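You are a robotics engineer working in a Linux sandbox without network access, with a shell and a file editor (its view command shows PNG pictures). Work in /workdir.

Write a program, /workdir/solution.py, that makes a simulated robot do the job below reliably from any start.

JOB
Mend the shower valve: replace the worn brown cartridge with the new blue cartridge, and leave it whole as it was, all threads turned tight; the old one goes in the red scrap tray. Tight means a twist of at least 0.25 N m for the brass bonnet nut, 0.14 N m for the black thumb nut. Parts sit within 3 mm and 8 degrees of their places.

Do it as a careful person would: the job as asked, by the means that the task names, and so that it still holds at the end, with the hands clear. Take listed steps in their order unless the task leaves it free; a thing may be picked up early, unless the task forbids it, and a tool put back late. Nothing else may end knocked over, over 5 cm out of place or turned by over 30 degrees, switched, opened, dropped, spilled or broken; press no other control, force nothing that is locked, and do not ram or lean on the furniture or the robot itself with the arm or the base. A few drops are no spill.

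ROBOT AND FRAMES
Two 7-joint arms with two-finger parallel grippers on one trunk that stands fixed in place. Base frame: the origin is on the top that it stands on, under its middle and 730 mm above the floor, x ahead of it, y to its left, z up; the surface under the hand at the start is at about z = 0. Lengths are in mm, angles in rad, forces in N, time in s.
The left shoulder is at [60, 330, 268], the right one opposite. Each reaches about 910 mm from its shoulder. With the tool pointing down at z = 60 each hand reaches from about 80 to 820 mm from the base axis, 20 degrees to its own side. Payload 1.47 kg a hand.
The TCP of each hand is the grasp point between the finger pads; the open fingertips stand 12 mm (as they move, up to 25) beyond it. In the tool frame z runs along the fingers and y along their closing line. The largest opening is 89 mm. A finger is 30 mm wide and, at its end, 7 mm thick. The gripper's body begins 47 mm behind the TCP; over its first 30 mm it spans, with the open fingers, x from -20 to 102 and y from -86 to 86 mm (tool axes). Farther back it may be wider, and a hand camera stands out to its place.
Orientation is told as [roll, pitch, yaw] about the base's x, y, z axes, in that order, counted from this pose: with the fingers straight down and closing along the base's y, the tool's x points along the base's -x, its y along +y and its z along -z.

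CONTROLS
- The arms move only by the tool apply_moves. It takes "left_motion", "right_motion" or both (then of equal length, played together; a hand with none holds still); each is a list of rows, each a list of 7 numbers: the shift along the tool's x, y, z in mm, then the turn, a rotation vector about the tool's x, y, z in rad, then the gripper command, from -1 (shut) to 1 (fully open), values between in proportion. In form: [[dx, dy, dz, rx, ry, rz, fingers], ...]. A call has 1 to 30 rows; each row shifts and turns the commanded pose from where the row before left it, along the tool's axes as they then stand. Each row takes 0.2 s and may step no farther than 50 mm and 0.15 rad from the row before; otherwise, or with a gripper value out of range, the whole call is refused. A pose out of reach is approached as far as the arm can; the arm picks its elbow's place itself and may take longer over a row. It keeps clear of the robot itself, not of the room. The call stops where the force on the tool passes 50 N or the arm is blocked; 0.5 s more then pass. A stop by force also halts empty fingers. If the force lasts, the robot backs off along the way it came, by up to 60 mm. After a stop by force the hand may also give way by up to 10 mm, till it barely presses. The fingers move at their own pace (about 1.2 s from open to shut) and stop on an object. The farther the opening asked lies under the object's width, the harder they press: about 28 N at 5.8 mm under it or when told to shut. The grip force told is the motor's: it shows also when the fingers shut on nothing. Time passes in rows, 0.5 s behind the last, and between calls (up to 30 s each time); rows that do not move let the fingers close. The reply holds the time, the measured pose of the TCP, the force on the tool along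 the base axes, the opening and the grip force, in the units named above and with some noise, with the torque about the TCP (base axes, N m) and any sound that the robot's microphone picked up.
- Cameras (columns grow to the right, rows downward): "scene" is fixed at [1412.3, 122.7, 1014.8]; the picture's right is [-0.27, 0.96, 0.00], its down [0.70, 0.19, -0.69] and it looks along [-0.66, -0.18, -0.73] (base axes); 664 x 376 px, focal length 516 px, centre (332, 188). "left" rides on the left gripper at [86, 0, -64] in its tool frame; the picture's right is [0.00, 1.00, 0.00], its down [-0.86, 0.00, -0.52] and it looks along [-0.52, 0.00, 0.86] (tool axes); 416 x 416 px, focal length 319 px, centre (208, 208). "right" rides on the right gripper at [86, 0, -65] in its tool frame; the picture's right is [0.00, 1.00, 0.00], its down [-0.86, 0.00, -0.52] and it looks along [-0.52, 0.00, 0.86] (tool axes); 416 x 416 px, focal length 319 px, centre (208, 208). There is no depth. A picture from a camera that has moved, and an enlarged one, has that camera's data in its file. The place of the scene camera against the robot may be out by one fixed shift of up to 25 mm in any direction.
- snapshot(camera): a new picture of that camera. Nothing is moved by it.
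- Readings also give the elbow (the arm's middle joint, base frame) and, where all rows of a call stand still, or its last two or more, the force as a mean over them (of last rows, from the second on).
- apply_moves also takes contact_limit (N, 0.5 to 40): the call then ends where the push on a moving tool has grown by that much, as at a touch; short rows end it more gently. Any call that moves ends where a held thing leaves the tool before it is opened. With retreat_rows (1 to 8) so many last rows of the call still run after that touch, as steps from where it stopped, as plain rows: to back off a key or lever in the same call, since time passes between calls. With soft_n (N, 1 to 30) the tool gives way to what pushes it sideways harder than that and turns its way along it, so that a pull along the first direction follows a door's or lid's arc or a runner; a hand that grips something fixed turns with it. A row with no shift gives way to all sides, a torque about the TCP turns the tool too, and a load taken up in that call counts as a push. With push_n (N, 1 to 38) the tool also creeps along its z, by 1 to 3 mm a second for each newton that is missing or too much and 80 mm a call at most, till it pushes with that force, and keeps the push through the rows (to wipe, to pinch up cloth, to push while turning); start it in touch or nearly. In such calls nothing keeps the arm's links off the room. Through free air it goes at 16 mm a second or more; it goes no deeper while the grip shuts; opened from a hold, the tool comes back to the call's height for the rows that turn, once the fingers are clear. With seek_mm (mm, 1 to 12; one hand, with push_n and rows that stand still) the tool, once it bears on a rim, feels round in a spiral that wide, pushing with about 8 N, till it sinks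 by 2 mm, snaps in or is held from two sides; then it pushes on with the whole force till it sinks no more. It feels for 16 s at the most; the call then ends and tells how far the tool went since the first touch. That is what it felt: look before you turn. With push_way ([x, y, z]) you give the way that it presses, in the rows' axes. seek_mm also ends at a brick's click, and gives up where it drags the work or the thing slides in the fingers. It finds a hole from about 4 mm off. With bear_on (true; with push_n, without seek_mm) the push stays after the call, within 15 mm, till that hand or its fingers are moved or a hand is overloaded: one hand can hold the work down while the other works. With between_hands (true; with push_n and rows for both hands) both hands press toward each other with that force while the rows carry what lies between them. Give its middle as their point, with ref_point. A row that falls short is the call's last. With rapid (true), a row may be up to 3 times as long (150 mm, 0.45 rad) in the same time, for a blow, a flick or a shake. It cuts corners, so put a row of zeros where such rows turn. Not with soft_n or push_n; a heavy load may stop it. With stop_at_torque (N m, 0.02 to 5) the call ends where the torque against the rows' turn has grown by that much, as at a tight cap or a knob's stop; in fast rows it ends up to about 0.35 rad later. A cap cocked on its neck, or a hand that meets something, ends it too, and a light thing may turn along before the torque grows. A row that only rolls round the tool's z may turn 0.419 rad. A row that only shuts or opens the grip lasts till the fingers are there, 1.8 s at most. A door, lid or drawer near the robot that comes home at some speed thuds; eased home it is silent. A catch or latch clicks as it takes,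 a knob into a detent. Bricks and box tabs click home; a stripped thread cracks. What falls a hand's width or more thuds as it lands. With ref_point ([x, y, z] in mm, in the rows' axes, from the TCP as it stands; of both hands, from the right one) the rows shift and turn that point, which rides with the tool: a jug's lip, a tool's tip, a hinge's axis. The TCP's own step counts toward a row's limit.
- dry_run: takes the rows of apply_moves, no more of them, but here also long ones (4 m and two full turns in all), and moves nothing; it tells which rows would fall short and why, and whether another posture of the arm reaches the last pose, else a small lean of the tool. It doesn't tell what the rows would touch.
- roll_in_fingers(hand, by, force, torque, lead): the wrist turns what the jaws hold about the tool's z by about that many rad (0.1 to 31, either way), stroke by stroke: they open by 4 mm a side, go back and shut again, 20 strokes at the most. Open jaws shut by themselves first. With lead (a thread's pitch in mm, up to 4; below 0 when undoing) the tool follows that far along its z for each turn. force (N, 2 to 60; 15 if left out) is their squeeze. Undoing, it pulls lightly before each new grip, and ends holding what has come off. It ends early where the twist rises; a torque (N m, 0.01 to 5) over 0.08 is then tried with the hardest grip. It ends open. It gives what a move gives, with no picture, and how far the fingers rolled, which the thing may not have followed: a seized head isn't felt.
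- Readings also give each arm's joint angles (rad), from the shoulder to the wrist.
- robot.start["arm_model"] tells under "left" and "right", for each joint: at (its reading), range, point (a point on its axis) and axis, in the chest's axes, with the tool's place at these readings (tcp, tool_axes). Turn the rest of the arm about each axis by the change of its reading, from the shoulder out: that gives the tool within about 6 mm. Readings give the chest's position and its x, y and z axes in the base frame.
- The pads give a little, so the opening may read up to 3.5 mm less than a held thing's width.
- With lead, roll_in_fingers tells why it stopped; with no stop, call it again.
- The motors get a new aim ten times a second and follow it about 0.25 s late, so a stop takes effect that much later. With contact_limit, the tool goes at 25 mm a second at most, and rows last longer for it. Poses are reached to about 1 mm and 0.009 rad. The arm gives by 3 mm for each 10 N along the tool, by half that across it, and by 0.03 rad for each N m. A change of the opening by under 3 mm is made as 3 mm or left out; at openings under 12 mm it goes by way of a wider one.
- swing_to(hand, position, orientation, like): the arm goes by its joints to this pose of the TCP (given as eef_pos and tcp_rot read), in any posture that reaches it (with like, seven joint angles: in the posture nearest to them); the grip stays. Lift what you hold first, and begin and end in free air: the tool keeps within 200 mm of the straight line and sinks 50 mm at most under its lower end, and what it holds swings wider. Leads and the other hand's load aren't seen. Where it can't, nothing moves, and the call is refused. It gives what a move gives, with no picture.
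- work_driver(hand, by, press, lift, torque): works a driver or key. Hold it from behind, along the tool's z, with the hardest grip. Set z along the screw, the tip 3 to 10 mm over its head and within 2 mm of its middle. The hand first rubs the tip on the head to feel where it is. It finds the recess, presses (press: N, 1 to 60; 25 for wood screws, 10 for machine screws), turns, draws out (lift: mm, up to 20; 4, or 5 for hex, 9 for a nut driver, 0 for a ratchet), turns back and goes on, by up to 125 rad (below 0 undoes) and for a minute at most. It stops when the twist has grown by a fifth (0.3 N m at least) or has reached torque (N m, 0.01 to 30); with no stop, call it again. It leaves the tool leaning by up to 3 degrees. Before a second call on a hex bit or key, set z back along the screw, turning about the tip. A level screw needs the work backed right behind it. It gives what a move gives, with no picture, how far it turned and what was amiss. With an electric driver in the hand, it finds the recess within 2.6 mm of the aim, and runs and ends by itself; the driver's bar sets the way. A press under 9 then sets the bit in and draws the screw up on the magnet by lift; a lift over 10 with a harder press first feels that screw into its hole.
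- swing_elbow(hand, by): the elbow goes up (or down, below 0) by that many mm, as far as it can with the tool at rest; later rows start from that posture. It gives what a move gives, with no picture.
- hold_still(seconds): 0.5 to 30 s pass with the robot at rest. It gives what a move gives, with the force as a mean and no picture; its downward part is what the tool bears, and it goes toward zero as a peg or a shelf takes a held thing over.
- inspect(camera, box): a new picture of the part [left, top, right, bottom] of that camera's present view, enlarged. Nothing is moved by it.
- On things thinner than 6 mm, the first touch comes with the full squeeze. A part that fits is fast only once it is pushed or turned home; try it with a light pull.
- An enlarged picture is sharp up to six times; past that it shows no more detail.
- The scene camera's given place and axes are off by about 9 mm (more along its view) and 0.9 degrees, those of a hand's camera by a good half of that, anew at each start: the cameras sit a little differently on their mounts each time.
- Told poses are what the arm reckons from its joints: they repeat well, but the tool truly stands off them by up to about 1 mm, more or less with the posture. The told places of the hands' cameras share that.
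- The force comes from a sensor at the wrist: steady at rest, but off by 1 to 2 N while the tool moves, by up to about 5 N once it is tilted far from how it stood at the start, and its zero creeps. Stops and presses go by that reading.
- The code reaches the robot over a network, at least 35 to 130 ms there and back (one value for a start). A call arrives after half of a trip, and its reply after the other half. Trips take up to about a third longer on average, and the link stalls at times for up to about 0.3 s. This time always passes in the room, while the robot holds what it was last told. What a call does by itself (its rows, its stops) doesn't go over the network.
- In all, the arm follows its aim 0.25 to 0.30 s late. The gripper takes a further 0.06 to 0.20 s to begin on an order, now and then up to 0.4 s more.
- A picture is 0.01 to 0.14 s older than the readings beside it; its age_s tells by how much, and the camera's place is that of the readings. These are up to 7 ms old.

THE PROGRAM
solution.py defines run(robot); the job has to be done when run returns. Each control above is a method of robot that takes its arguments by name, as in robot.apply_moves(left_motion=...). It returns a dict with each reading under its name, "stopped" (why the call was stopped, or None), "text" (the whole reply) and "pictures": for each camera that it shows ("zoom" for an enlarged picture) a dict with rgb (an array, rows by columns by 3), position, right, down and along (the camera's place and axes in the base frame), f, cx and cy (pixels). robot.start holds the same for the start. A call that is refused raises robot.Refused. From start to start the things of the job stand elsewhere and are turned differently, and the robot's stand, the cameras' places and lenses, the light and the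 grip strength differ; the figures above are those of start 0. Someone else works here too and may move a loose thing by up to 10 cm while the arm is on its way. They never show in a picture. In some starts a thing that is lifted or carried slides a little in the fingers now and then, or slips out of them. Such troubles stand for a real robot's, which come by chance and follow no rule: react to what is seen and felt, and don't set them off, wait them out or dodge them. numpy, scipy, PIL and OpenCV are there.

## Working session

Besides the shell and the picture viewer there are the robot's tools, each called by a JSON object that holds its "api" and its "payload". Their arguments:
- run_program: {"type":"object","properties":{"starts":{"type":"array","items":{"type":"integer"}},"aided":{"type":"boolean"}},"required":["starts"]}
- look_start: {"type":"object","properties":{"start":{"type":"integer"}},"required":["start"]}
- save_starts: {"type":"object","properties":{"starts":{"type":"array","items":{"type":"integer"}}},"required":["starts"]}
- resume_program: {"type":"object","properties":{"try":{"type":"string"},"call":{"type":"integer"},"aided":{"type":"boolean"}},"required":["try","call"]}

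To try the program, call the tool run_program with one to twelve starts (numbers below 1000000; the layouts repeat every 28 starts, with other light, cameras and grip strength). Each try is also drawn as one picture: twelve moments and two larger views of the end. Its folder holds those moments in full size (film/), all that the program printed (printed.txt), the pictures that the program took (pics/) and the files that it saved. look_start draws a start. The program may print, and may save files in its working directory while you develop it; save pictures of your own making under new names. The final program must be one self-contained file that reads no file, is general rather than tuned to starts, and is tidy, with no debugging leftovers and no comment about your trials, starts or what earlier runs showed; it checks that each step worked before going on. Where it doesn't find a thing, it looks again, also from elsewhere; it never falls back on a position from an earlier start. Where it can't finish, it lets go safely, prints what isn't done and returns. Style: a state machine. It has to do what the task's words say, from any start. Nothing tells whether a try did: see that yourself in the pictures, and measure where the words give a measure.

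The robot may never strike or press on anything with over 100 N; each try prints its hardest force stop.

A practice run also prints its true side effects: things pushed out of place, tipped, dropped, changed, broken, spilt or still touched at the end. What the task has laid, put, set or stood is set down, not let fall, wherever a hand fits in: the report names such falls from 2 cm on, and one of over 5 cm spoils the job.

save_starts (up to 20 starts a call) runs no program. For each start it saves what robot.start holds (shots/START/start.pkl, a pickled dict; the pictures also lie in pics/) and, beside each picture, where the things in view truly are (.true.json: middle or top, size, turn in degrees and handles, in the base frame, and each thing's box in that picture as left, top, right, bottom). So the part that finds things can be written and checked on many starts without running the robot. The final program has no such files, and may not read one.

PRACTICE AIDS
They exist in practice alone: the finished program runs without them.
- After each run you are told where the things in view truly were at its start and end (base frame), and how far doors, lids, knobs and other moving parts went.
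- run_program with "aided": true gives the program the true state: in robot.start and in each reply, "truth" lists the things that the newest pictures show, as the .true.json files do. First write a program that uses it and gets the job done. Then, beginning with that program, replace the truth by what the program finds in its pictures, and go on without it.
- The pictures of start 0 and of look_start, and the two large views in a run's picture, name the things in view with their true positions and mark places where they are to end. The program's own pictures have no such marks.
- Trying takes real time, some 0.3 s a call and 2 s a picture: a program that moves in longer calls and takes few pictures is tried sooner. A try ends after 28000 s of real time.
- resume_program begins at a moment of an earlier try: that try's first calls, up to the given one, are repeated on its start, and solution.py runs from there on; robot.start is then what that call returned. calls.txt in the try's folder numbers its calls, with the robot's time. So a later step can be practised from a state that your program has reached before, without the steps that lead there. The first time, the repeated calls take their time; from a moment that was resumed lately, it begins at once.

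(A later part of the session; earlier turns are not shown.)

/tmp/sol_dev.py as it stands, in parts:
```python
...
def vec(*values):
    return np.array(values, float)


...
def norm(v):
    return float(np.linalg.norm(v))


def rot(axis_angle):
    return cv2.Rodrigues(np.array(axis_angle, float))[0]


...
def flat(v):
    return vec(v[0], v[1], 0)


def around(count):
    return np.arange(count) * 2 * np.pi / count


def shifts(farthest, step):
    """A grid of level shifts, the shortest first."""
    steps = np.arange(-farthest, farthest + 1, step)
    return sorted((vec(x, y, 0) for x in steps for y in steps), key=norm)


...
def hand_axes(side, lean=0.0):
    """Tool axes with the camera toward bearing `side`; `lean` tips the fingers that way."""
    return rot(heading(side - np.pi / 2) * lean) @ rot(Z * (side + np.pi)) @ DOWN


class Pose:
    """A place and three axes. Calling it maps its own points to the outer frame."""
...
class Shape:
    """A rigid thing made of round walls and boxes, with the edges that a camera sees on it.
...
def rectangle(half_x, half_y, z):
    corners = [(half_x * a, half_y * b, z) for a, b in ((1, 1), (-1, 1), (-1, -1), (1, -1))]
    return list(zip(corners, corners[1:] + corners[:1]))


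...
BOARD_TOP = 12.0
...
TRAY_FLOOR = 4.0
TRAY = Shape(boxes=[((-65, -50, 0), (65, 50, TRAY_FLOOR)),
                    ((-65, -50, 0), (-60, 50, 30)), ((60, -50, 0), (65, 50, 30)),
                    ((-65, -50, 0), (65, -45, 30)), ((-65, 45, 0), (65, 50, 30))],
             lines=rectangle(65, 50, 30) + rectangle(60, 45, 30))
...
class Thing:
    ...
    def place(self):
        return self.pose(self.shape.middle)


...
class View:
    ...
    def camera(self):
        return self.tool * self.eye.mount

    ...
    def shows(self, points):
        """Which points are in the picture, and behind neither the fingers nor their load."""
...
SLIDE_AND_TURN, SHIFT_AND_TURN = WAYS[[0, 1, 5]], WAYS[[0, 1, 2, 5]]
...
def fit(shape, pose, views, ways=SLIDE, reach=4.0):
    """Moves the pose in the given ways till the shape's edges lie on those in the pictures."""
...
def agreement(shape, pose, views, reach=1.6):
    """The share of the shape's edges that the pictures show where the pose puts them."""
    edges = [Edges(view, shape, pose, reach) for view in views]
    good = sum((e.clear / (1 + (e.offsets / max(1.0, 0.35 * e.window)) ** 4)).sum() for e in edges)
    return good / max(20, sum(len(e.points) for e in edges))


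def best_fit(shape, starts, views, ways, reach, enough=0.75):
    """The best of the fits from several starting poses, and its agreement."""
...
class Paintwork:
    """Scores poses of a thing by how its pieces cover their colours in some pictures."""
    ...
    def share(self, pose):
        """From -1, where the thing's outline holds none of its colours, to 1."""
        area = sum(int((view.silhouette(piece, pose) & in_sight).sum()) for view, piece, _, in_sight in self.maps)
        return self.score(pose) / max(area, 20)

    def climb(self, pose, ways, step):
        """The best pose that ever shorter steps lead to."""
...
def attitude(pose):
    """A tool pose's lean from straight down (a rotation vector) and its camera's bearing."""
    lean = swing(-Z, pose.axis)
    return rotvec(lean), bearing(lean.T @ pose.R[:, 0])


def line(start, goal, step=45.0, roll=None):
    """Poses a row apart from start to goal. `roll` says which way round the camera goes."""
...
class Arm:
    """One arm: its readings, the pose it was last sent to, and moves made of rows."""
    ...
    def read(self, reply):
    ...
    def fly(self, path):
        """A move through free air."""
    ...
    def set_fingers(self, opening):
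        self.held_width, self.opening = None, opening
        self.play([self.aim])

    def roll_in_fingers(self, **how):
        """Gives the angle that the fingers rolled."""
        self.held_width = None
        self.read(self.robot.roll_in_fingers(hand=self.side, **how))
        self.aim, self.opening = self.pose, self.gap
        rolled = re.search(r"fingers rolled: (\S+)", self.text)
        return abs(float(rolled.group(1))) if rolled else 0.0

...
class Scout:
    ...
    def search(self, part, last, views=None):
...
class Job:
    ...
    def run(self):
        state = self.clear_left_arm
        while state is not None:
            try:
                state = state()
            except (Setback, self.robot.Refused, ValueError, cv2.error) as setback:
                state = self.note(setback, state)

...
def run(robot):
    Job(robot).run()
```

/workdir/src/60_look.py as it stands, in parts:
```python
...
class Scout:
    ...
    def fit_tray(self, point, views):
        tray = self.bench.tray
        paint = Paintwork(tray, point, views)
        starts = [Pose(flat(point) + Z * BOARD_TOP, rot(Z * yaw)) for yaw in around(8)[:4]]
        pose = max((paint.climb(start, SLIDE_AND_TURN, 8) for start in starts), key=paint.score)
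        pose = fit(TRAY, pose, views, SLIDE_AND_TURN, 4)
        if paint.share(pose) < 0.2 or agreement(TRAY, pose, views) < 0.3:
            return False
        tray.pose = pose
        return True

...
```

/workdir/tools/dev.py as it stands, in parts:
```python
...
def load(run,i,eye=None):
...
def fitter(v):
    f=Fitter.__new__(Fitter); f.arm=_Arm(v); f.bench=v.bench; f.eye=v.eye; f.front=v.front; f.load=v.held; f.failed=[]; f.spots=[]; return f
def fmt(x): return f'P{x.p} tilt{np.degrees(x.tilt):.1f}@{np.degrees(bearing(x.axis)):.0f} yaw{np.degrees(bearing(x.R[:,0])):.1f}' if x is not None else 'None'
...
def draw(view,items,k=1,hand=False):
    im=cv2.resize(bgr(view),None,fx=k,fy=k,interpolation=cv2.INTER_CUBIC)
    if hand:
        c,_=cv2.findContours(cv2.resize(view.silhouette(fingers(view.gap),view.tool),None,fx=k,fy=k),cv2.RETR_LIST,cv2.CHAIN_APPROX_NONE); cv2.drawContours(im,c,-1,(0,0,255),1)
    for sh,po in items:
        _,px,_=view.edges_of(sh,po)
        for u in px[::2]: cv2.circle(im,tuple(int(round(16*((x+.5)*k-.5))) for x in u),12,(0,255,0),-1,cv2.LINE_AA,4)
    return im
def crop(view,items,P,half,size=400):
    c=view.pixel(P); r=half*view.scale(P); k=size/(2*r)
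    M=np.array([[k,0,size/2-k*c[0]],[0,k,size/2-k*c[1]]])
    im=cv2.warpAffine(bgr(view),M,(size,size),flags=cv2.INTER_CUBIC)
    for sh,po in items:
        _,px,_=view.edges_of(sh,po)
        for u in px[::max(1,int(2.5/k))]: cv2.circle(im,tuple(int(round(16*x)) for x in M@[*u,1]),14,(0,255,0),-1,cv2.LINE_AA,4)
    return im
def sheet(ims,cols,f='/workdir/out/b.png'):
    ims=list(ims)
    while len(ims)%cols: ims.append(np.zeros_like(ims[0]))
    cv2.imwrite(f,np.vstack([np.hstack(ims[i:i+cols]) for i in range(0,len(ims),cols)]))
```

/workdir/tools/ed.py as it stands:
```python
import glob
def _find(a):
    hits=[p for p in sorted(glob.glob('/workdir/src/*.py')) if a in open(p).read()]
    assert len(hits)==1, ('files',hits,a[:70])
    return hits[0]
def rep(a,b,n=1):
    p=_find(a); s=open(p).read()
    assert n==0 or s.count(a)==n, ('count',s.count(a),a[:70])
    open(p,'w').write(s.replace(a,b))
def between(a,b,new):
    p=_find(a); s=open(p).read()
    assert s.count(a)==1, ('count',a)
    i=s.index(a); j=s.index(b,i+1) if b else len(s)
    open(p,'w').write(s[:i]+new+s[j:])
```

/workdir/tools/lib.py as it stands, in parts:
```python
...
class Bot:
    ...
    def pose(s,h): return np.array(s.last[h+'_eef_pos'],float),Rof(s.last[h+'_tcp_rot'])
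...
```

```bash
cd /workdir && cat > /tmp/t1.py <<'E'
exec(open('/workdir/tools/dev.py').read())
ims=[]
for i in range(14,40):
    v=load('031_start75',i)
    t=v.bench.tray
    if t.pose is None: continue
    if v.shows(t.place[None])[0] and 330<norm(v.camera.p-t.place)<390 and v.f>330:
        f=fitter(v); 
        paint=Paintwork(t,t.place,[v])
        starts=[Pose(flat(t.place)+Z*BOARD_TOP, rot(Z*y)) for y in around(8)[:4]]
        p0=max((paint.climb(s,SLIDE_AND_TURN,8) for s in starts),key=paint.score)
        p=fit(TRAY,p0,[v],SLIDE_AND_TURN,4)
        print(i,v.rgb.shape,fmt(t.pose),'|',fmt(p0),'|',fmt(p),agreement(TRAY,p,[v]),agreement(TRAY,t.pose,[v]))
        ims.append(cv2.resize(draw(v,[(TRAY,p)]),(440,440)))
sheet(ims[:6],3)
E
python /tmp/t1.py; grep -h "tray share" -A1 runs/03[01]_start*/printed.txt | grep -c False
```

```text
17 (416, 416, 3) P[561.28 152.92  12.  ] tilt0.0@0 yaw-31.4 | P[561.28 150.92  12.  ] tilt0.0@0 yaw-30.2 | P[560.46 150.7   12.  ] tilt0.0@0 yaw-31.8 0.5187483751779991 0.31287428036395815
20 (416, 416, 3) P[560.46 150.7   12.  ] tilt0.0@0 yaw-31.8 | P[562.46 156.7   12.  ] tilt0.0@0 yaw-33.0 | P[560.95 155.87  12.  ] tilt0.0@0 yaw-31.7 0.29806932015099036 0.3714452353311553
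25 (416, 416, 3) P[561.26 153.46  12.  ] tilt0.0@0 yaw148.4 | P[561.26 155.46  12.  ] tilt0.0@0 yaw147.4 | P[560.38 154.98  12.  ] tilt0.0@0 yaw148.1 0.29585196202243297 0.29559458663223953
30 (416, 416, 3) P[560.78 153.48  12.  ] tilt0.0@0 yaw148.1 | P[560.78 155.48  12.  ] tilt0.0@0 yaw146.0 | P[560.33 154.69  12.  ] tilt0.0@0 yaw148.1 0.29962137884123025 0.2312521400764552
35 (416, 416, 3) P[557.93 149.46  12.  ] tilt0.0@0 yaw148.2 | P[561.93 157.46  12.  ] tilt0.0@0 yaw-31.6 | P[560.33 155.27  12.  ] tilt0.0@0 yaw-31.6 0.3077845022759982 0.28034595579783406
3
```

View /workdir/out/b.png

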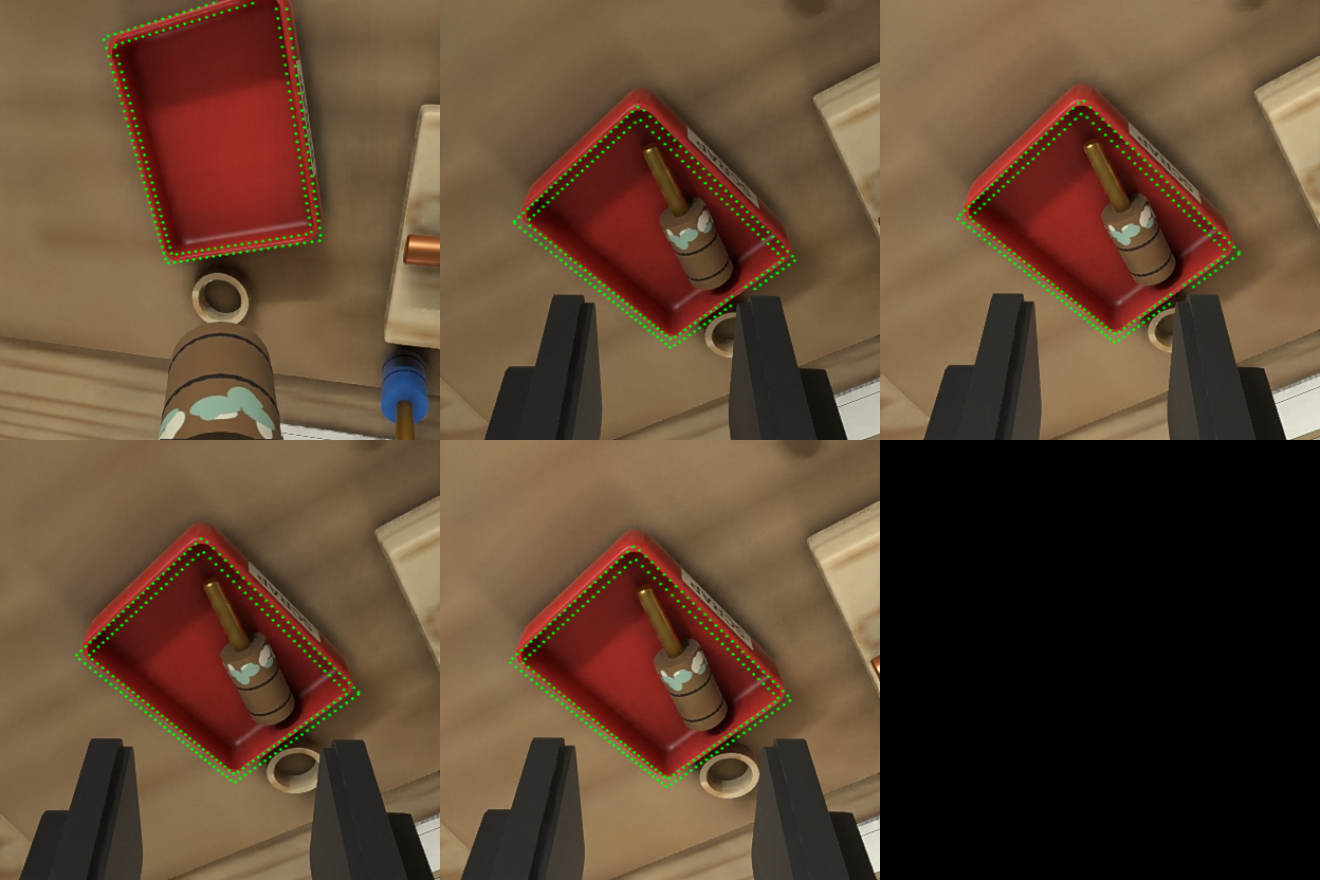

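```bash
cd /workdir && python - <<'E'
import json,glob
for s in range(28):
    fs=glob.glob(f'shots/{s}/pics/*scene*.true.json')
    if not fs: print(s,'none'); continue
    d=json.load(open(fs[0]))
    things=d if isinstance(d,list) else d.get('things',d)
    out=[]
    for t in things:
        n=t.get('name')
        if any(k in n for k in ('tray','board','new','blue')): out.append((n,t.get('middle'),t.get('size'),t.get('turn')))
    print(s,out)
E
python - <<'E'
import json,glob
d=json.load(open(glob.glob('/workdir/shots/19/pics/*scene*.true.json')[0]))
print(json.dumps(d)[:2500])
E
```

```text
0 [('new blue cartridge', None, [28.0, 28.0, 95.0], None), ('red scrap tray', None, [120.0, 90.0], None), ('shower valve board', None, [840.0, 340.0, 24.0], None)]
1 [('new blue cartridge', None, [28.0, 28.0, 95.0], None), ('red scrap tray', None, [120.0, 90.0], None), ('shower valve board', None, [840.0, 340.0, 24.0], None)]
2 [('new blue cartridge', None, [28.0, 28.0, 95.0], None), ('red scrap tray', None, [120.0, 90.0], None), ('shower valve board', None, [840.0, 340.0, 24.0], None)]
3 [('new blue cartridge', None, [28.0, 28.0, 95.0], None), ('red scrap tray', None, [120.0, 90.0], None), ('red scrap tray', None, [130.0, 100.0, 30.0], None), ('shower valve board', None, [840.0, 340.0, 24.0], None)]
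4 [('new blue cartridge', None, [28.0, 28.0, 95.0], None), ('red scrap tray', None, [120.0, 90.0], None), ('red scrap tray', None, [130.0, 100.0, 30.0], None)]
5 [('new blue cartridge', None, [28.0, 28.0, 95.0], None), ('red scrap tray', None, [120.0, 90.0], None), ('shower valve board', None, [840.0, 340.0, 24.0], None)]
6 [('new blue cartridge', None, [28.0, 28.0, 95.0], None), ('red scrap tray', None, [120.0, 90.0], None)]
7 [('new blue cartridge', None, [28.0, 28.0, 95.0], None), ('red scrap tray', None, [120.0, 90.0], None), ('shower valve board', None, [840.0, 340.0, 24.0], None)]
8 [('new blue cartridge', None, [28.0, 28.0, 95.0], None), ('red scrap tray', None, [120.0, 90.0], None), ('shower valve board', None, [840.0, 340.0, 24.0], None)]
9 [('new blue cartridge', None, [28.0, 28.0, 95.0], None), ('red scrap tray', None, [120.0, 90.0], None)]
10 [('new blue cartridge', None, [28.0, 28.0, 95.0], None), ('red scrap tray', None, [120.0, 90.0], None), ('shower valve board', None, [840.0, 340.0, 24.0], None)]
11 [('new blue cartridge', None, [28.0, 28.0, 95.0], None), ('red scrap tray', None, [120.0, 90.0], None), ('shower valve board', None, [840.0, 340.0, 24.0], None)]
12 [('new blue cartridge', None, [28.0, 28.0, 95.0], None), ('red scrap tray', None, [120.0, 90.0], None), ('shower valve board', None, [840.0, 340.0, 24.0], None)]
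13 [('new blue cartridge', None, [28.0, 28.0, 95.0], None), ('red scrap tray', None, [120.0, 90.0], None)]
14 [('new blue cartridge', None, [28.0, 28.0, 95.0], None), ('red scrap tray', None, [120.0, 90.0], None), ('shower valve board', None, [840.0, 340.0, 24.0], None)]
15 [('new blue cartridge', None, [28.0, 28.0, 95.0], None), ('red scrap tray', None, [120.0, 90.0], None), ('shower valve board', None, [840.0, 340.0, 24.0], None)]
16 [('new blue cartridge', None, [28.0, 28.0, 95.0], None), ('red scrap tray', None, [120.0, 90.0], None), ('shower valve board', None, [840.0, 340.0, 24.0], None)]
17 [('new blue cartridge', None, [28.0, 28.0, 95.0], None), ('red scrap tray', None, [120.0, 90.0], None), ('shower valve board', None, [840.0, 340.0, 24.0], None)]
18 [('new blue cartridge', None, [28.0, 28.0, 95.0], None), ('red scrap tray', None, [120.0, 90.0], None), ('shower valve board', None, [840.0, 340.0, 24.0], None)]
19 [('new blue cartridge', None, [28.0, 28.0, 95.0], None), ('red scrap tray', None, [120.0, 90.0], None), ('red scrap tray', None, [130.0, 100.0, 30.0], None), ('shower valve board', None, [840.0, 340.0, 24.0], None)]
20 [('new blue cartridge', None, [28.0, 28.0, 95.0], None), ('red scrap tray', None, [120.0, 90.0], None), ('shower valve board', None, [840.0, 340.0, 24.0], None)]
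21 [('new blue cartridge', None, [28.0, 28.0, 95.0], None), ('red scrap tray', None, [120.0, 90.0], None), ('shower valve board', None, [840.0, 340.0, 24.0], None)]
22 [('new blue cartridge', None, [28.0, 28.0, 95.0], None), ('red scrap tray', None, [120.0, 90.0], None), ('shower valve board', None, [840.0, 340.0, 24.0], None)]
23 [('new blue cartridge', None, [28.0, 28.0, 95.0], None), ('red scrap tray', None, [120.0, 90.0], None), ('shower valve board', None, [840.0, 340.0, 24.0], None)]
24 [('new blue cartridge', None, [28.0, 28.0, 95.0], None), ('red scrap tray', None, [120.0, 90.0], None), ('shower valve board', None, [840.0, 340.0, 24.0], None)]
25 [('new blue cartridge', None, [28.0, 28.0, 95.0], None), ('red scrap tray', None, [120.0, 90.0], None), ('shower valve board', None, [840.0, 340.0, 24.0], None)]
26 [('new blue cartridge', None, [28.0, 28.0, 95.0], None), ('red scrap tray', None, [120.0, 90.0], None), ('shower valve board', None, [840.0, 340.0, 24.0], None)]
27 [('new blue cartridge', None, [28.0, 28.0, 95.0], None), ('red scrap tray', None, [120.0, 90.0], None), ('shower valve board', None, [840.0, 340.0, 24.0], None)]
{"time_s": 0.0, "things": [{"name": "new blue cartridge", "centre": [369.0, 164.0, 60.0], "size": [28.0, 28.0, 95.0], "yaw": 53.0, "tilt": 0, "foot_top_z": [12.0, 107.0], "box": [407, 202, 423, 240]}, {"name": "white shower knob", "centre": [382.0, 35.0, 155.0], "size": [44.0, 44.0, 33.0], "yaw": 45.0, "tilt": 0, "foot_top_z": [139.0, 172.0], "box": [343, 176, 367, 200]}, {"name": "nickel cover plate", "centre": [382.0, 35.0, 127.0], "size": [160.0, 110.0, 17.0], "yaw": 45.0, "tilt": 0, "foot_top_z": [118.0, 135.0], "box": [307, 169, 404, 240]}, {"name": "black thumb nut", "centre": [339.0, -7.0, 128.0], "size": [25.0, 25.0, 14.0], "yaw":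 45.0, "tilt": 0, "foot_top_z": [121.0, 135.0], "box": [327, 176, 340, 188]}, {"name": "black thumb nut", "centre": [424.0, 78.0, 128.0], "size": [25.0, 25.0, 14.0], "yaw": 45.0, "tilt": 0, "foot_top_z": [121.0, 135.0], "box": [370, 208, 384, 221]}, {"name": "red scrap tray", "top": [561.0, 151.0, 16.0], "size": [120.0, 90.0], "yaw": -31.0}, {"name": "red scrap tray", "centre": [561.0, 151.0, 27.0], "size": [130.0, 100.0, 30.0], "yaw": -31.0, "tilt": 0, "foot_top_z": [12.0, 42.0], "box": [374, 270, 456, 355]}, {"name": "leaflet", "centre": [194.0, 221.0, 133.0], "size": [420.0, 193.0, 265.0], "yaw": 46.0, "tilt": 0, "foot_top_z": [0.0, 265.0], "box": [342, 45, 561, 256]}, {"name": "shower valve", "centre": [382.0, 35.0, 74.0], "size": [200.0, 130.0, 124.0], "yaw": 45.0, "tilt": 0, "foot_top_z": [12.0, 136.0], "box": [299, 179, 410, 283]}, {"name": "shower valve board", "centre": [417.0, 0.0, 12.0], "size": [840.0, 340.0, 24.0], "yaw": 45.0, "tilt": 0, "foot_top_z": [0.0, 24.0], "box": [164, 128, 569, 376]}]}
```

View /workdir/runs/031_start75/film.png

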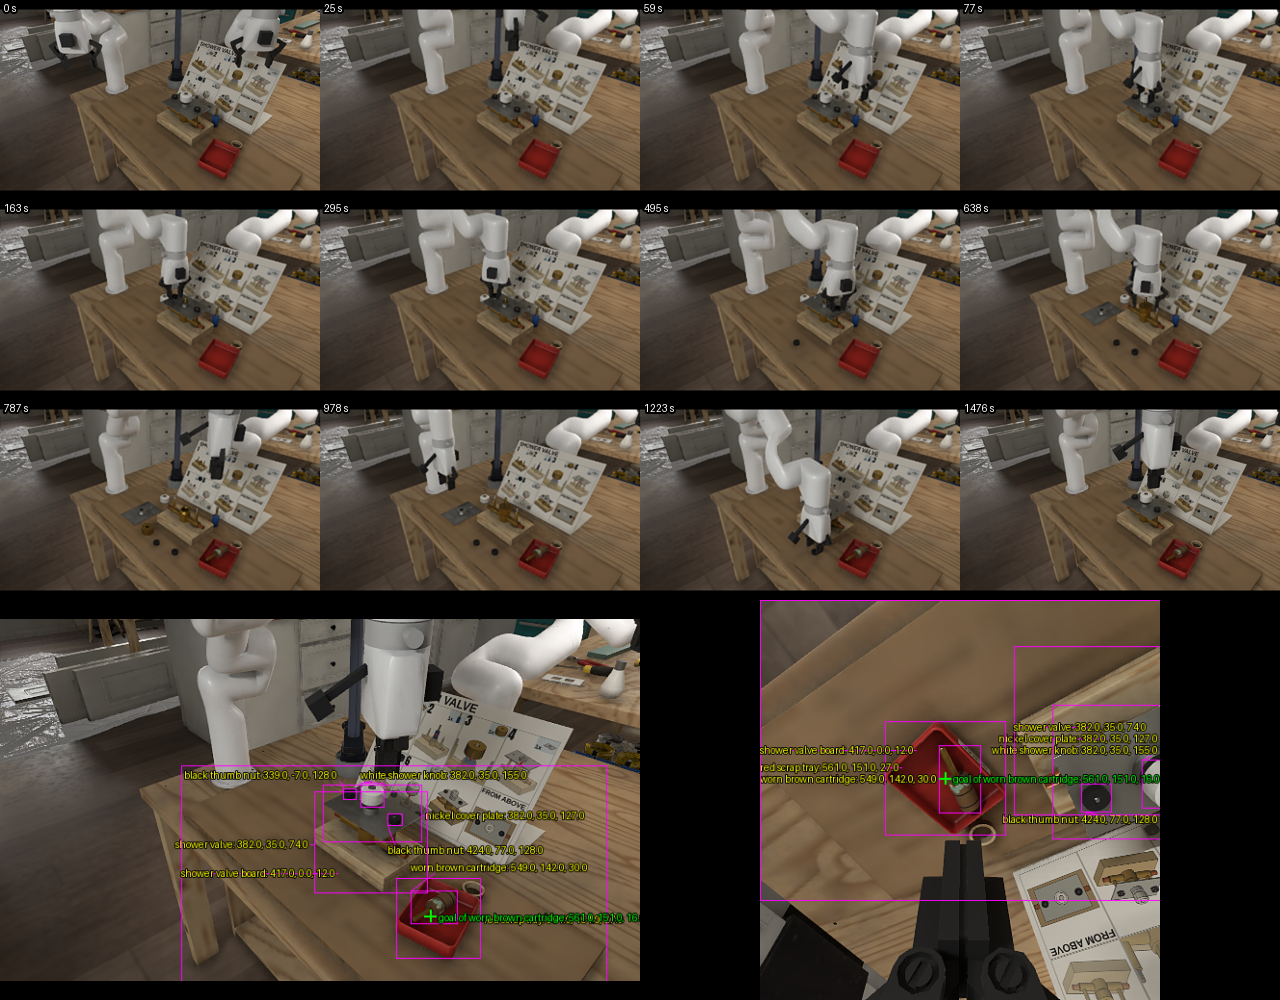

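```bash
cd /workdir && cat > /tmp/t2.py <<'E'
exec(open('/workdir/tools/dev.py').read())
import os,json,time
from multiprocessing import Pool
def job(run):
    out=[]
    n=len(glob.glob(f'/workdir/runs/{run}/v*.pkl'))
    for i in range(8,n):
        q=pickle.load(open(f'/workdir/runs/{run}/v{i:03d}.pkl','rb'))
        if q['poses'][3] is None or q['f']<330: continue
        v=load(run,i); t=v.bench.tray
        if not(v.shows(t.place[None])[0] and 345<norm(v.camera.p-t.place)<375): continue
        paint=Paintwork(t,t.place,[v])
        starts=[Pose(flat(t.place)+Z*BOARD_TOP, rot(Z*y)) for y in around(8)[:4]]
        p0=max((paint.climb(s,SLIDE_AND_TURN,8) for s in starts),key=paint.score)
        p=fit(TRAY,p0,[v],SLIDE_AND_TURN,4)
        t0=time.time()
        p2,a2=best_fit(TRAY,map(p0.shifted,shifts(5,5)),[v],SLIDE_AND_TURN,4,0.6)
        out.append(f'{run} {i} {p.p[:2].round(1)} {agreement(TRAY,p,[v]):.2f} | {p2.p[:2].round(1)} {a2:.2f} share {paint.share(p2):.2f} {time.time()-t0:.1f}s')
    return out
runs=[os.path.basename(d) for d in sorted(glob.glob('/workdir/runs/03[01]_start*'))]
with Pool(4) as p:
    for o in p.map(job,runs): print('\n'.join(o))
E
OMP_NUM_THREADS=1 python /tmp/t2.py
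```

```text
030_start31 25 [626.2 271.9] 0.38 | [622.1 268.8] 0.45 share 0.76 1.9s
030_start31 28 [624.8 276.3] 0.37 | [622.5 269. ] 0.48 share 0.42 2.0s

030_start33 25 [709.   29.1] 0.42 | [710.5  23.8] 0.52 share 0.85 0.8s
030_start33 28 [707.4  30.1] 0.47 | [705.6  25.5] 0.58 share 0.48 1.6s
030_start43 17 [814.8  30.2] 0.41 | [812.   27.3] 0.43 share 0.83 1.3s
030_start43 20 [813.  32.] 0.42 | [813.  25.] 0.52 share 0.45 1.5s
030_start44 17 [779.7  66.1] 0.42 | [776.2  62.5] 0.45 share 0.82 1.9s
030_start44 20 [779.   69.2] 0.35 | [782.5  65.6] 0.46 share 0.41 0.9s
030_start45 17 [886.   31.7] 0.37 | [887.5  26.2] 0.42 share 0.78 1.6s
030_start45 20 [884.3  32.8] 0.32 | [887.6  29.5] 0.38 share 0.48 1.5s
030_start46 17 [816.6  31.2] 0.39 | [813.   27.6] 0.43 share 0.83 1.9s
030_start46 20 [814.3  33.2] 0.33 | [814.2  26.3] 0.45 share 0.44 1.6s
030_start47 17 [560.6 149.1] 0.51 | [560.6 149.1] 0.51 share 0.86 1.6s
030_start47 20 [561.  151.6] 0.33 | [562.1 148.3] 0.53 share 0.49 1.7s
030_start48 17 [883.2  28.4] 0.46 | [884.8  29.9] 0.48 share 0.87 1.7s
030_start48 20 [883.2  32.3] 0.41 | [886.7  28.9] 0.49 share 0.44 1.5s
030_start49 17 [780.1  65.8] 0.38 | [776.6  62.2] 0.42 share 0.83 1.5s
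030_start49 20 [778.1  68.1] 0.38 | [778.1  60.9] 0.50 share 0.42 1.9s
030_start63 17 [815.2  30.1] 0.41 | [811.7  26.6] 0.44 share 0.84 1.5s
030_start63 20 [811.9  29.4] 0.43 | [815.4  25.9] 0.54 share 0.47 1.5s
030_start66 17 [886.   31.1] 0.39 | [883.2  28.3] 0.45 share 0.86 0.7s
030_start66 20 [883.9  33.3] 0.37 | [883.7  26.2] 0.49 share 0.41 1.0s
031_start50 17 [814.2  28.7] 0.46 | [810.6  25.1] 0.47 share 0.81 1.5s
031_start50 20 [812.8  32. ] 0.32 | [816.2  28.4] 0.42 share 0.44 1.5s
031_start50 58 [812.5  31.6] 0.36 | [812.3  24.4] 0.47 share 0.41 1.5s
031_start51 17 [694.  156.8] 0.42 | [695.2 156.8] 0.47 share 0.88 1.8s
031_start51 20 [696.1 160.9] 0.46 | [690.4 156.9] 0.47 share 0.43 1.4s
031_start51 57 [697.  161.8] 0.47 | [696.1 156.9] 0.48 share 0.54 1.7s
031_start52 17 [886.4  29.5] 0.44 | [882.9  26. ] 0.48 share 0.83 1.5s
031_start52 20 [882.7  31. ] 0.47 | [886.2  27.5] 0.52 share 0.41 1.7s
031_start52 50 [882.8  30.7] 0.46 | [882.8  23.7] 0.54 share 0.37 1.7s
031_start53 17 [814.8  30.2] 0.41 | [811.3  26.7] 0.43 share 0.81 1.4s
031_start53 20 [813.3  32.5] 0.34 | [813.8  25.9] 0.50 share 0.45 1.4s
031_start53 50 [813.3  32.3] 0.38 | [813.3  25.3] 0.51 share 0.44 1.6s
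031_start54 17 [814.5  30.2] 0.45 | [811.   26.7] 0.48 share 0.83 1.7s
031_start54 20 [812.4  31.5] 0.44 | [812.4  24.5] 0.55 share 0.44 1.4s
031_start54 66 [812.2  31.4] 0.44 | [812.1  24.4] 0.55 share 0.45 1.2s
031_start55 17 [815.4  30. ] 0.39 | [811.9  26.4] 0.42 share 0.83 1.4s
031_start55 20 [813.1  32.4] 0.36 | [816.6  28.9] 0.48 share 0.44 1.5s
031_start55 50 [813.   31.8] 0.37 | [812.9  24.7] 0.49 share 0.44 1.4s
031_start56 17 [816.9  29.1] 0.40 | [813.3  25.6] 0.45 share 0.83 1.0s
031_start56 20 [815.2  32.1] 0.35 | [818.7  28.7] 0.41 share 0.46 1.6s
031_start56 50 [815.3  31.8] 0.35 | [815.2  24.8] 0.49 share 0.41 1.6s
031_start57 17 [815.4  31. ] 0.42 | [811.8  27.5] 0.47 share 0.83 1.4s
031_start57 20 [813.5  33. ] 0.36 | [817.   29.5] 0.45 share 0.46 1.4s
031_start57 50 [813.8  33.1] 0.38 | [817.3  29.6] 0.46 share 0.47 1.5s
031_start60 17 [671.3 167.8] 0.47 | [671.3 167.8] 0.47 share 0.92 1.6s
031_start60 20 [671.4 172.8] 0.45 | [671.5 165.6] 0.54 share 0.39 1.4s
031_start60 68 [672.  173.3] 0.45 | [672.1 166.2] 0.52 share 0.40 1.2s
031_start64 17 [885.8  30. ] 0.47 | [882.3  26.5] 0.50 share 0.83 0.7s
031_start64 20 [882.9  31.3] 0.48 | [886.4  27.8] 0.55 share 0.44 0.6s
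031_start64 57 [886.9  29.1] 0.52 | [883.3  25.6] 0.55 share 0.44 0.7s
031_start69 17 [814.5 100.7] 0.44 | [811.   97.3] 0.47 share 0.82 1.5s
031_start69 20 [813.  102.8] 0.36 | [816.6  99.2] 0.45 share 0.49 1.5s
031_start69 56 [812.4 102.1] 0.44 | [812.4  95. ] 0.58 share 0.37 0.9s
031_start75 17 [560.5 150.7] 0.52 | [560.5 150.7] 0.52 share 0.85 0.7s
031_start75 20 [560.9 155.9] 0.30 | [560.6 149.2] 0.44 share 0.50 0.7s
031_start75 25 [560.4 155. ] 0.30 | [560.7 149.3] 0.42 share 0.50 0.7s
031_start75 30 [560.3 154.7] 0.30 | [560.8 149.2] 0.43 share 0.49 0.7s
031_start75 35 [560.3 155.3] 0.31 | [560.5 149.6] 0.44 share 0.47 0.7s
031_start75 65 [560.5 154.9] 0.31 | [560.7 149.1] 0.47 share 0.47 0.8s
```

```bash
cd /workdir && cat > /tmp/t3.py <<'E'
exec(open('/workdir/tools/dev.py').read())
import os,json,time
from multiprocessing import Pool
def truth(s):
    d=json.load(open(glob.glob(f'/workdir/shots/{s%28}/pics/*scene*.true.json')[0]))
    t=[t for t in d['things'] if t['name']=='red scrap tray' and 'top' in t][0]
    return vec(*t['top'][:2])
def model(o,i,h=30):
    return Shape(boxes=[((-65, -50, 0), (65, 50, TRAY_FLOOR)),
                    ((-65, -50, 0), (-60, 50, h)), ((60, -50, 0), (65, 50, h)),
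                    ((-65, -50, 0), (65, -45, h)), ((-65, 45, 0), (65, 50, h))],
             lines=(rectangle(65+o, 50+o, h) if o is not None else [])+ (rectangle(60+i, 45+i, h) if i is not None else []))
MS={'now':TRAY}
def job(run):
    out=[]
    n=len(glob.glob(f'/workdir/runs/{run}/v*.pkl')); tr=truth(int(run.split('start')[1]))
    for i in range(8,n):
        q=pickle.load(open(f'/workdir/runs/{run}/v{i:03d}.pkl','rb'))
        if q['poses'][3] is None or q['f']<330: continue
        v=load(run,i); t=v.bench.tray
        if not(v.shows(t.place[None])[0] and 345<norm(v.camera.p-t.place)<375): continue
        paint=Paintwork(t,t.place,[v])
        starts=[Pose(flat(t.place)+Z*BOARD_TOP, rot(Z*y)) for y in around(8)[:4]]
        p0=max((paint.climb(s,SLIDE_AND_TURN,8) for s in starts),key=paint.score)
        p=fit(TRAY,p0,[v],SLIDE_AND_TURN,4)
        p2,a2=best_fit(TRAY,map(p0.shifted,shifts(5,5)),[v],SLIDE_AND_TURN,4,0.6)
        print(run,i,'paint',(p0.p[:2]-tr).round(1),'fit',(p.p[:2]-tr).round(1),'best',(p2.p[:2]-tr).round(1))
        if run in('031_start50','031_start64','031_start60'):
            pt=Pose((*tr,12),p2.R)
            cv2.imwrite(f'/tmp/tr_{run}_{i}.png',crop(v,[(TRAY,pt)],t.place,95,440))
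runs=[os.path.basename(d) for d in sorted(glob.glob('/workdir/runs/031_start*'))]
with Pool(4) as p: p.map(job,runs)
sheet([cv2.imread(f) for f in sorted(glob.glob('/tmp/tr_*.png'))][:6],3)
E
OMP_NUM_THREADS=1 python /tmp/t3.py
```

```text
031_start52 17 paint [2.8 2.1] fit [2.4 1.5] best [-1.1 -2. ]
031_start52 20 paint [0.4 5.5] fit [-1.3  3. ] best [ 2.2 -0.5]
031_start52 50 paint [-1.3  3. ] fit [-1.2  2.7] best [-1.2 -4.3]
031_start55 17 paint [3.6 3.7] fit [2.4 2. ] best [-1.1 -1.6]
031_start55 20 paint [-1.6  6. ] fit [0.1 4.4] best [3.6 0.9]
031_start55 50 paint [-1.9  4.4] fit [-0.   3.8] best [-0.1 -3.3]
031_start64 17 paint [2.5 2.1] fit [1.8 2. ] best [-1.7 -1.5]
031_start64 20 paint [-0.2  6. ] fit [-1.1  3.3] best [ 2.4 -0.2]
031_start64 57 paint [2.9 3.3] fit [2.9 1.1] best [-0.7 -2.4]
031_start53 17 paint [1.3 2.2] fit [1.8 2.2] best [-1.7 -1.3]
031_start53 20 paint [-0.2  4.2] fit [0.3 4.5] best [ 0.8 -2.1]
031_start53 50 paint [-1.7  4.5] fit [0.3 4.3] best [ 0.3 -2.7]
031_start56 17 paint [3.5 1.8] fit [3.9 1.1] best [ 0.3 -2.4]
031_start56 20 paint [-0.1  5.1] fit [2.2 4.1] best [5.7 0.7]
031_start56 50 paint [2.2 4.1] fit [2.3 3.8] best [ 2.2 -3.2]
031_start69 17 paint [2.6 2.7] fit [1.5 1.7] best [-2.  -1.7]
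031_start69 20 paint [-2.5  5.7] fit [0.  3.8] best [3.6 0.2]
031_start69 56 paint [-2.   3.8] fit [-0.6  3.1] best [-0.6 -4. ]
031_start51 17 paint [0.3 1.1] fit [ 0.  -1.2] best [ 1.2 -1.2]
031_start51 20 paint [2.  6.8] fit [2.1 2.9] best [-3.6 -1.1]
031_start51 57 paint [2.1 6.9] fit [3.  3.8] best [ 2.1 -1.1]
031_start57 17 paint [3.8 4.5] fit [2.4 3. ] best [-1.2 -0.5]
031_start57 20 paint [-1.6  7. ] fit [0.5 5. ] best [4.  1.5]
031_start57 50 paint [0.5 7. ] fit [0.8 5.1] best [4.3 1.6]
031_start75 17 paint [ 0.3 -0.1] fit [-0.5 -0.3] best [-0.5 -0.3]
031_start75 20 paint [1.5 5.7] fit [-0.1  4.9] best [-0.4 -1.8]
031_start75 25 paint [0.3 4.5] fit [-0.6  4. ] best [-0.3 -1.7]
031_start75 30 paint [-0.2  4.5] fit [-0.7  3.7] best [-0.2 -1.8]
031_start75 35 paint [0.9 6.5] fit [-0.7  4.3] best [-0.5 -1.4]
031_start75 65 paint [1.3 4.3] fit [-0.5  3.9] best [-0.3 -1.9]
```

View /workdir/out/b.png

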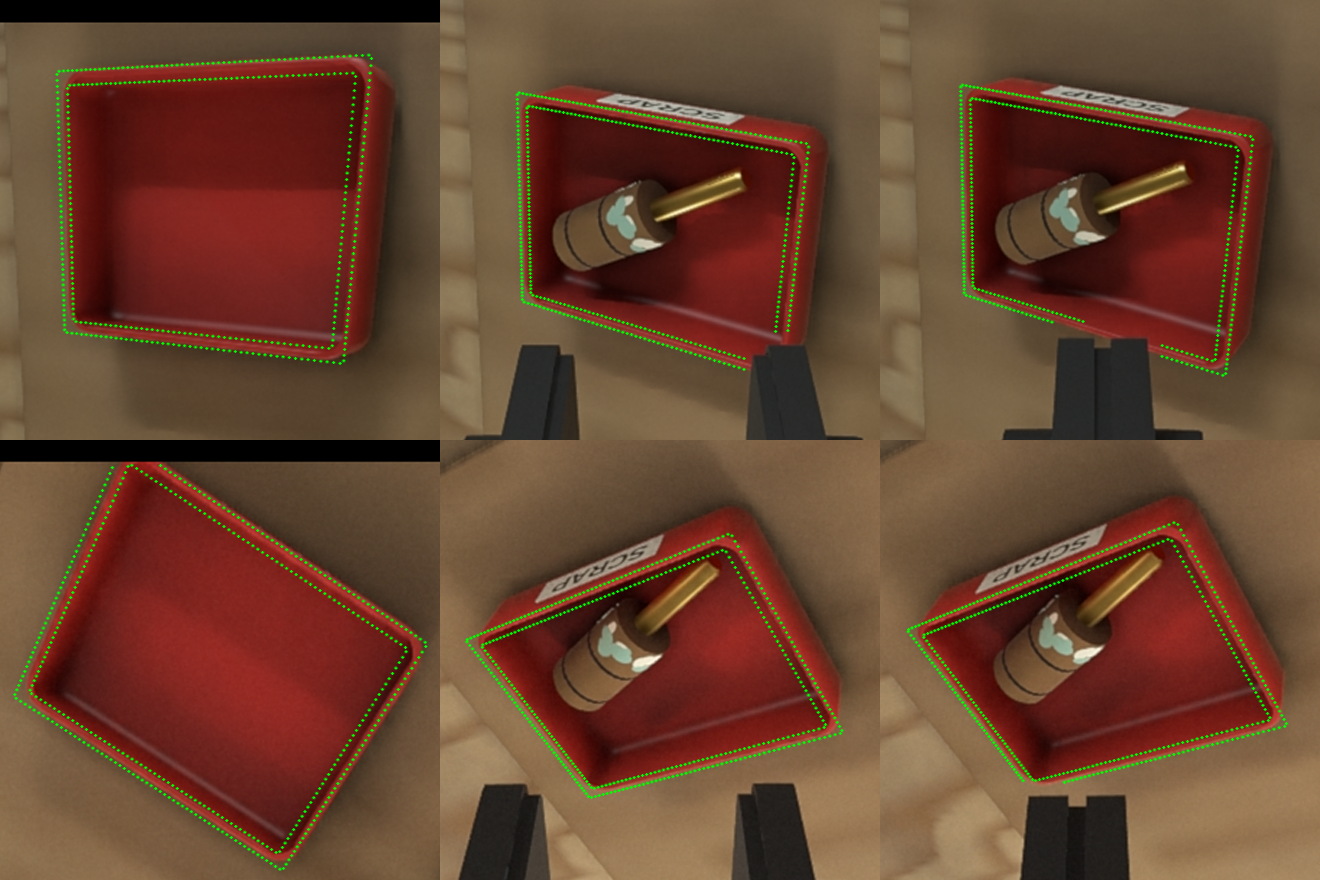

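```bash
cd /workdir && rm -rf src_bak_031 && cp -r src src_bak_031 && python - <<'E'
exec(open('/workdir/tools/ed.py').read())
rep('''        pose = fit(TRAY, pose, views, SLIDE_AND_TURN, 4)
        if paint.share(pose) < 0.2 or agreement(TRAY, pose, views) < 0.3:
''','''        pose, agreed = best_fit(TRAY, map(pose.shifted, shifts(5, 5)), views, SLIDE_AND_TURN, 4, 0.5)
        if paint.share(pose) < 0.2 or agreed < 0.25:
''')
E
cat > solution.py <<'E'
def run(robot):
    r = robot.roll_in_fingers(hand="right", by=31, force=20, lead=1.5, torque=0.35)
    print(r["text"])
E
grep -n "Thread(" src/*.py
```

```text
src/25_things.py:86:                Thread(1.0, 6.0, 0.23))
src/50_bench.py:18:                           NECK, Thread(1.5, 4.5, 0.35))
```

{"api": "resume_program", "payload": {"try": "031_start64", "call": 294}}

```text
start 64: the program ran to its end; ended at 920 s after 1 calls; force stops 0; side effects: none; picture: runs/032_start64/film.png
truly, at the start (base frame, mm): new blue cartridge middle [557.0, 95.0, 33.0], turned -152.0 degrees; white shower knob middle [594.0, -106.0, 155.0], turned 45.0 degrees; nickel cover plate middle [594.0, -106.0, 127.0], turned 45.0 degrees; black thumb nut middle [552.0, -148.0, 128.0], turned 45.0 degrees; black thumb nut middle [636.0, -64.0, 128.0], turned 45.0 degrees; red scrap tray top [884.0, 28.0, 16.0], turned 45.0 degrees; leaflet middle [393.0, 93.0, 133.0], turned 45.0 degrees; shower valve middle [594.0, -106.0, 74.0], turned 45.0 degrees
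truly, at the end (base frame, mm): new blue cartridge middle [594.0, -107.0, 108.0], turned -169.0 degrees; white shower knob middle [707.0, -214.0, 29.0], turned 75.0 degrees; brass bonnet nut middle [594.0, -107.0, 104.0], turned 25.0 degrees; nickel cover plate middle [509.0, -326.0, 21.0], turned 76.0 degrees; black thumb nut middle [395.0, -184.0, 19.0], turned -15.0 degrees; worn brown cartridge middle [878.0, 50.0, 30.0], turned 106.0 degrees; red scrap tray top [884.0, 28.0, 16.0], turned 45.0 degrees; shower valve middle [594.0, -107.0, 74.0], turned 45.0 degrees; shower valve board middle [629.0, -141.0, 12.0], turned 45.0 degrees; leaflet middle [401.0, 99.0, 133.0], turned 44.0 degrees; red scrap tray middle [884.0, 28.0, 27.0], turned 45.0 degrees; light bulb middle [-14.0, 622.0, 202.0], turned 135.0 degrees; radio tuning knob middle [56.0, 760.0, 206.0], turned to 0.0 degrees (shut 0.0, open 270.0); radio volume knob middle [28.0, 797.0, 206.0], turned to 0.0 degrees (shut 0.0, open 270.0)
truly, parts that move: radio tuning knob turns from 0 (shut) to 270 (open) degrees: 0 at the start, 0 to 0 on the way, 0 at the end; radio volume knob turns from 0 (shut) to 270 (open) degrees: 0 at the start, 0 to 0 on the way, 0 at the end
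t: 920.1
left_eef_pos: [300.2, 518.8, 420.7]
left_tcp_rot: [0.0, 0.002, 0.0]
left_wrist_force: [-0.5, 0.1, -0.4]
left_moment: [-0.01, -0.06, 0.02]
left_finger_gap: 88.8
left_finger_force: 0.0
left_joint angles: [1.068, -1.129, -0.663, 1.874, -0.731, 2.155, -2.855]
left_elbow: [-31.0, 562.2, 431.0]
right_eef_pos: [594.1, -109.4, 127.0]
right_tcp_rot: [-0.006, 0.001, -0.225]
right_wrist_force: [-0.4, -0.1, 0.2]
right_moment: [0.03, -0.06, -0.01]
right_finger_gap: 74.5
right_finger_force: 0.0
right_joint angles: [1.346, 1.4, -1.686, 1.618, 1.388, 1.677, 3.074]
right_elbow: [175.0, -60.9, 323.9]
the right upper arm leant on something, up to 16 N
chest position: [0.0, -0.0, 268.0]
chest axes: [[1.0, 0.0, 0.0], [0.0, 1.0, 0.0], [0.0, 0.0, 1.0]]
stops so far: 1
stopped: the arm was blocked; the commanded pose is now the measured one
fingers rolled: 5.253
strokes: 5
```

```bash
cd /workdir && grep -n "best_fit(TRAY" src/*.py && cat > solution.py <<'E'
def show(r):
    print({k: r[k] for k in ("t", "right_eef_pos", "right_tcp_rot", "right_finger_gap", "right_joint angles", "right_elbow", "stopped")})
    print("   ", r["text"].split("chest axes")[1].split("\n", 1)[1].replace("\n", " | "), "LEANT" if "leant" in r["text"] else "")

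def run(robot):
    for _ in range(3):
        show(robot.roll_in_fingers(hand="right", by=31, force=20, lead=1.5))
E
```

```text
src/60_look.py:202:        pose, agreed = best_fit(TRAY, map(pose.shifted, shifts(5, 5)), views, SLIDE_AND_TURN, 4, 0.5)
```

{"api": "resume_program", "payload": {"try": "031_start64", "call": 294}}

```text
start 64: the program ran to its end; ended at 1026 s after 3 calls; force stops 0; side effects: none; picture: runs/033_start64/film.png
truly, at the start (base frame, mm): new blue cartridge middle [557.0, 95.0, 33.0], turned -152.0 degrees; white shower knob middle [594.0, -106.0, 155.0], turned 45.0 degrees; nickel cover plate middle [594.0, -106.0, 127.0], turned 45.0 degrees; black thumb nut middle [552.0, -148.0, 128.0], turned 45.0 degrees; black thumb nut middle [636.0, -64.0, 128.0], turned 45.0 degrees; red scrap tray top [884.0, 28.0, 16.0], turned 45.0 degrees; leaflet middle [393.0, 93.0, 133.0], turned 45.0 degrees; shower valve middle [594.0, -106.0, 74.0], turned 45.0 degrees
truly, at the end (base frame, mm): new blue cartridge middle [594.0, -107.0, 107.0], turned -170.0 degrees; white shower knob middle [707.0, -214.0, 29.0], turned 75.0 degrees; brass bonnet nut middle [594.0, -107.0, 101.0], turned -48.0 degrees; black thumb nut middle [395.0, -184.0, 19.0], turned -15.0 degrees; worn brown cartridge middle [878.0, 50.0, 30.0], turned 106.0 degrees; red scrap tray top [884.0, 28.0, 16.0], turned 45.0 degrees; shower valve middle [594.0, -107.0, 74.0], turned 45.0 degrees; shower valve board middle [629.0, -141.0, 12.0], turned 45.0 degrees; leaflet middle [401.0, 99.0, 133.0], turned 44.0 degrees; red scrap tray middle [884.0, 28.0, 27.0], turned 45.0 degrees
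{'t': 920.1, 'right_eef_pos': [594.1, -109.4, 127.0], 'right_tcp_rot': [-0.006, 0.001, -0.225], 'right_finger_gap': 74.5, 'right_joint angles': [1.346, 1.4, -1.686, 1.618, 1.388, 1.677, 3.074], 'right_elbow': [175.0, -60.9, 323.9], 'stopped': 'the arm was blocked; the commanded pose is now the measured one'}
    stops so far: 1 | stopped: the arm was blocked; the commanded pose is now the measured one | fingers rolled: 5.253 | strokes: 5 LEANT
{'t': 1003.6, 'right_eef_pos': [593.6, -107.1, 125.8], 'right_tcp_rot': [0.007, -0.021, -3.053], 'right_finger_gap': 73.2, 'right_joint angles': [0.686, 0.503, -0.346, 1.691, 0.194, 1.004, 0.183], 'right_elbow': [214.0, -227.1, 500.9], 'stopped': 'it turns too hard, or the strokes slip, at about 0.68 N m'}
    stops so far: 1 | fingers rolled: 14.329 | strokes: 8 | stopped: it turns too hard, or the strokes slip, at about 0.68 N m 
{'t': 1025.7, 'right_eef_pos': [592.9, -106.9, 125.4], 'right_tcp_rot': [0.005, -0.022, 2.8], 'right_finger_gap': 74.8, 'right_joint angles': [0.723, 0.508, -0.393, 1.695, 0.236, 1.005, 0.585], 'right_elbow': [212.0, -223.2, 500.9], 'stopped': 'it turns too hard, or the strokes slip, at about 0.98 N m'}
    stops so far: 1 | fingers rolled: 0.367 | strokes: 3 | stopped: it turns too hard, or the strokes slip, at about 0.98 N m
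```

```bash
cd /workdir && cat src/*.py > solution.py && cat >> solution.py <<'E'

def run(robot):
    arm = Arm.__new__(Arm)
    arm.robot, arm.side, arm.held_width = robot, "right", None
    arm.shoulder = vec(60, -330, 268)
    arm.read(robot.start)
    arm.aim, arm.opening, arm.idle_force = arm.pose, arm.gap, arm.reading
    rolled = 0
    for i in range(8):
        arm.set_fingers(58)
        rise = max(4.5 - 1.5 * rolled / 2 / np.pi, 0)
        goal = Pose((593.76, -107.48, 88 + 34 + rise), hand_axes(attitude(arm.aim)[1] + arm.joints[6] + 2.0))
        arm.fly(line(arm.aim, goal, roll=arm.joints[6] + 2.0))
        print("before", arm.pose.p, np.round(arm.joints, 2), re.search(r"t: \S+", arm.text).group(0))
        more = arm.roll_in_fingers(by=4, force=20, lead=1.5, torque=0.35)
        rolled += more
        print("after ", arm.pose.p, np.round(arm.joints, 2), re.search(r"t: \S+", arm.text).group(0), arm.text.split("chest axes")[1].split("\n", 1)[1].replace("\n", " | "), "LEANT" if "leant" in arm.text else "")
E
```

```text
(no output)
```

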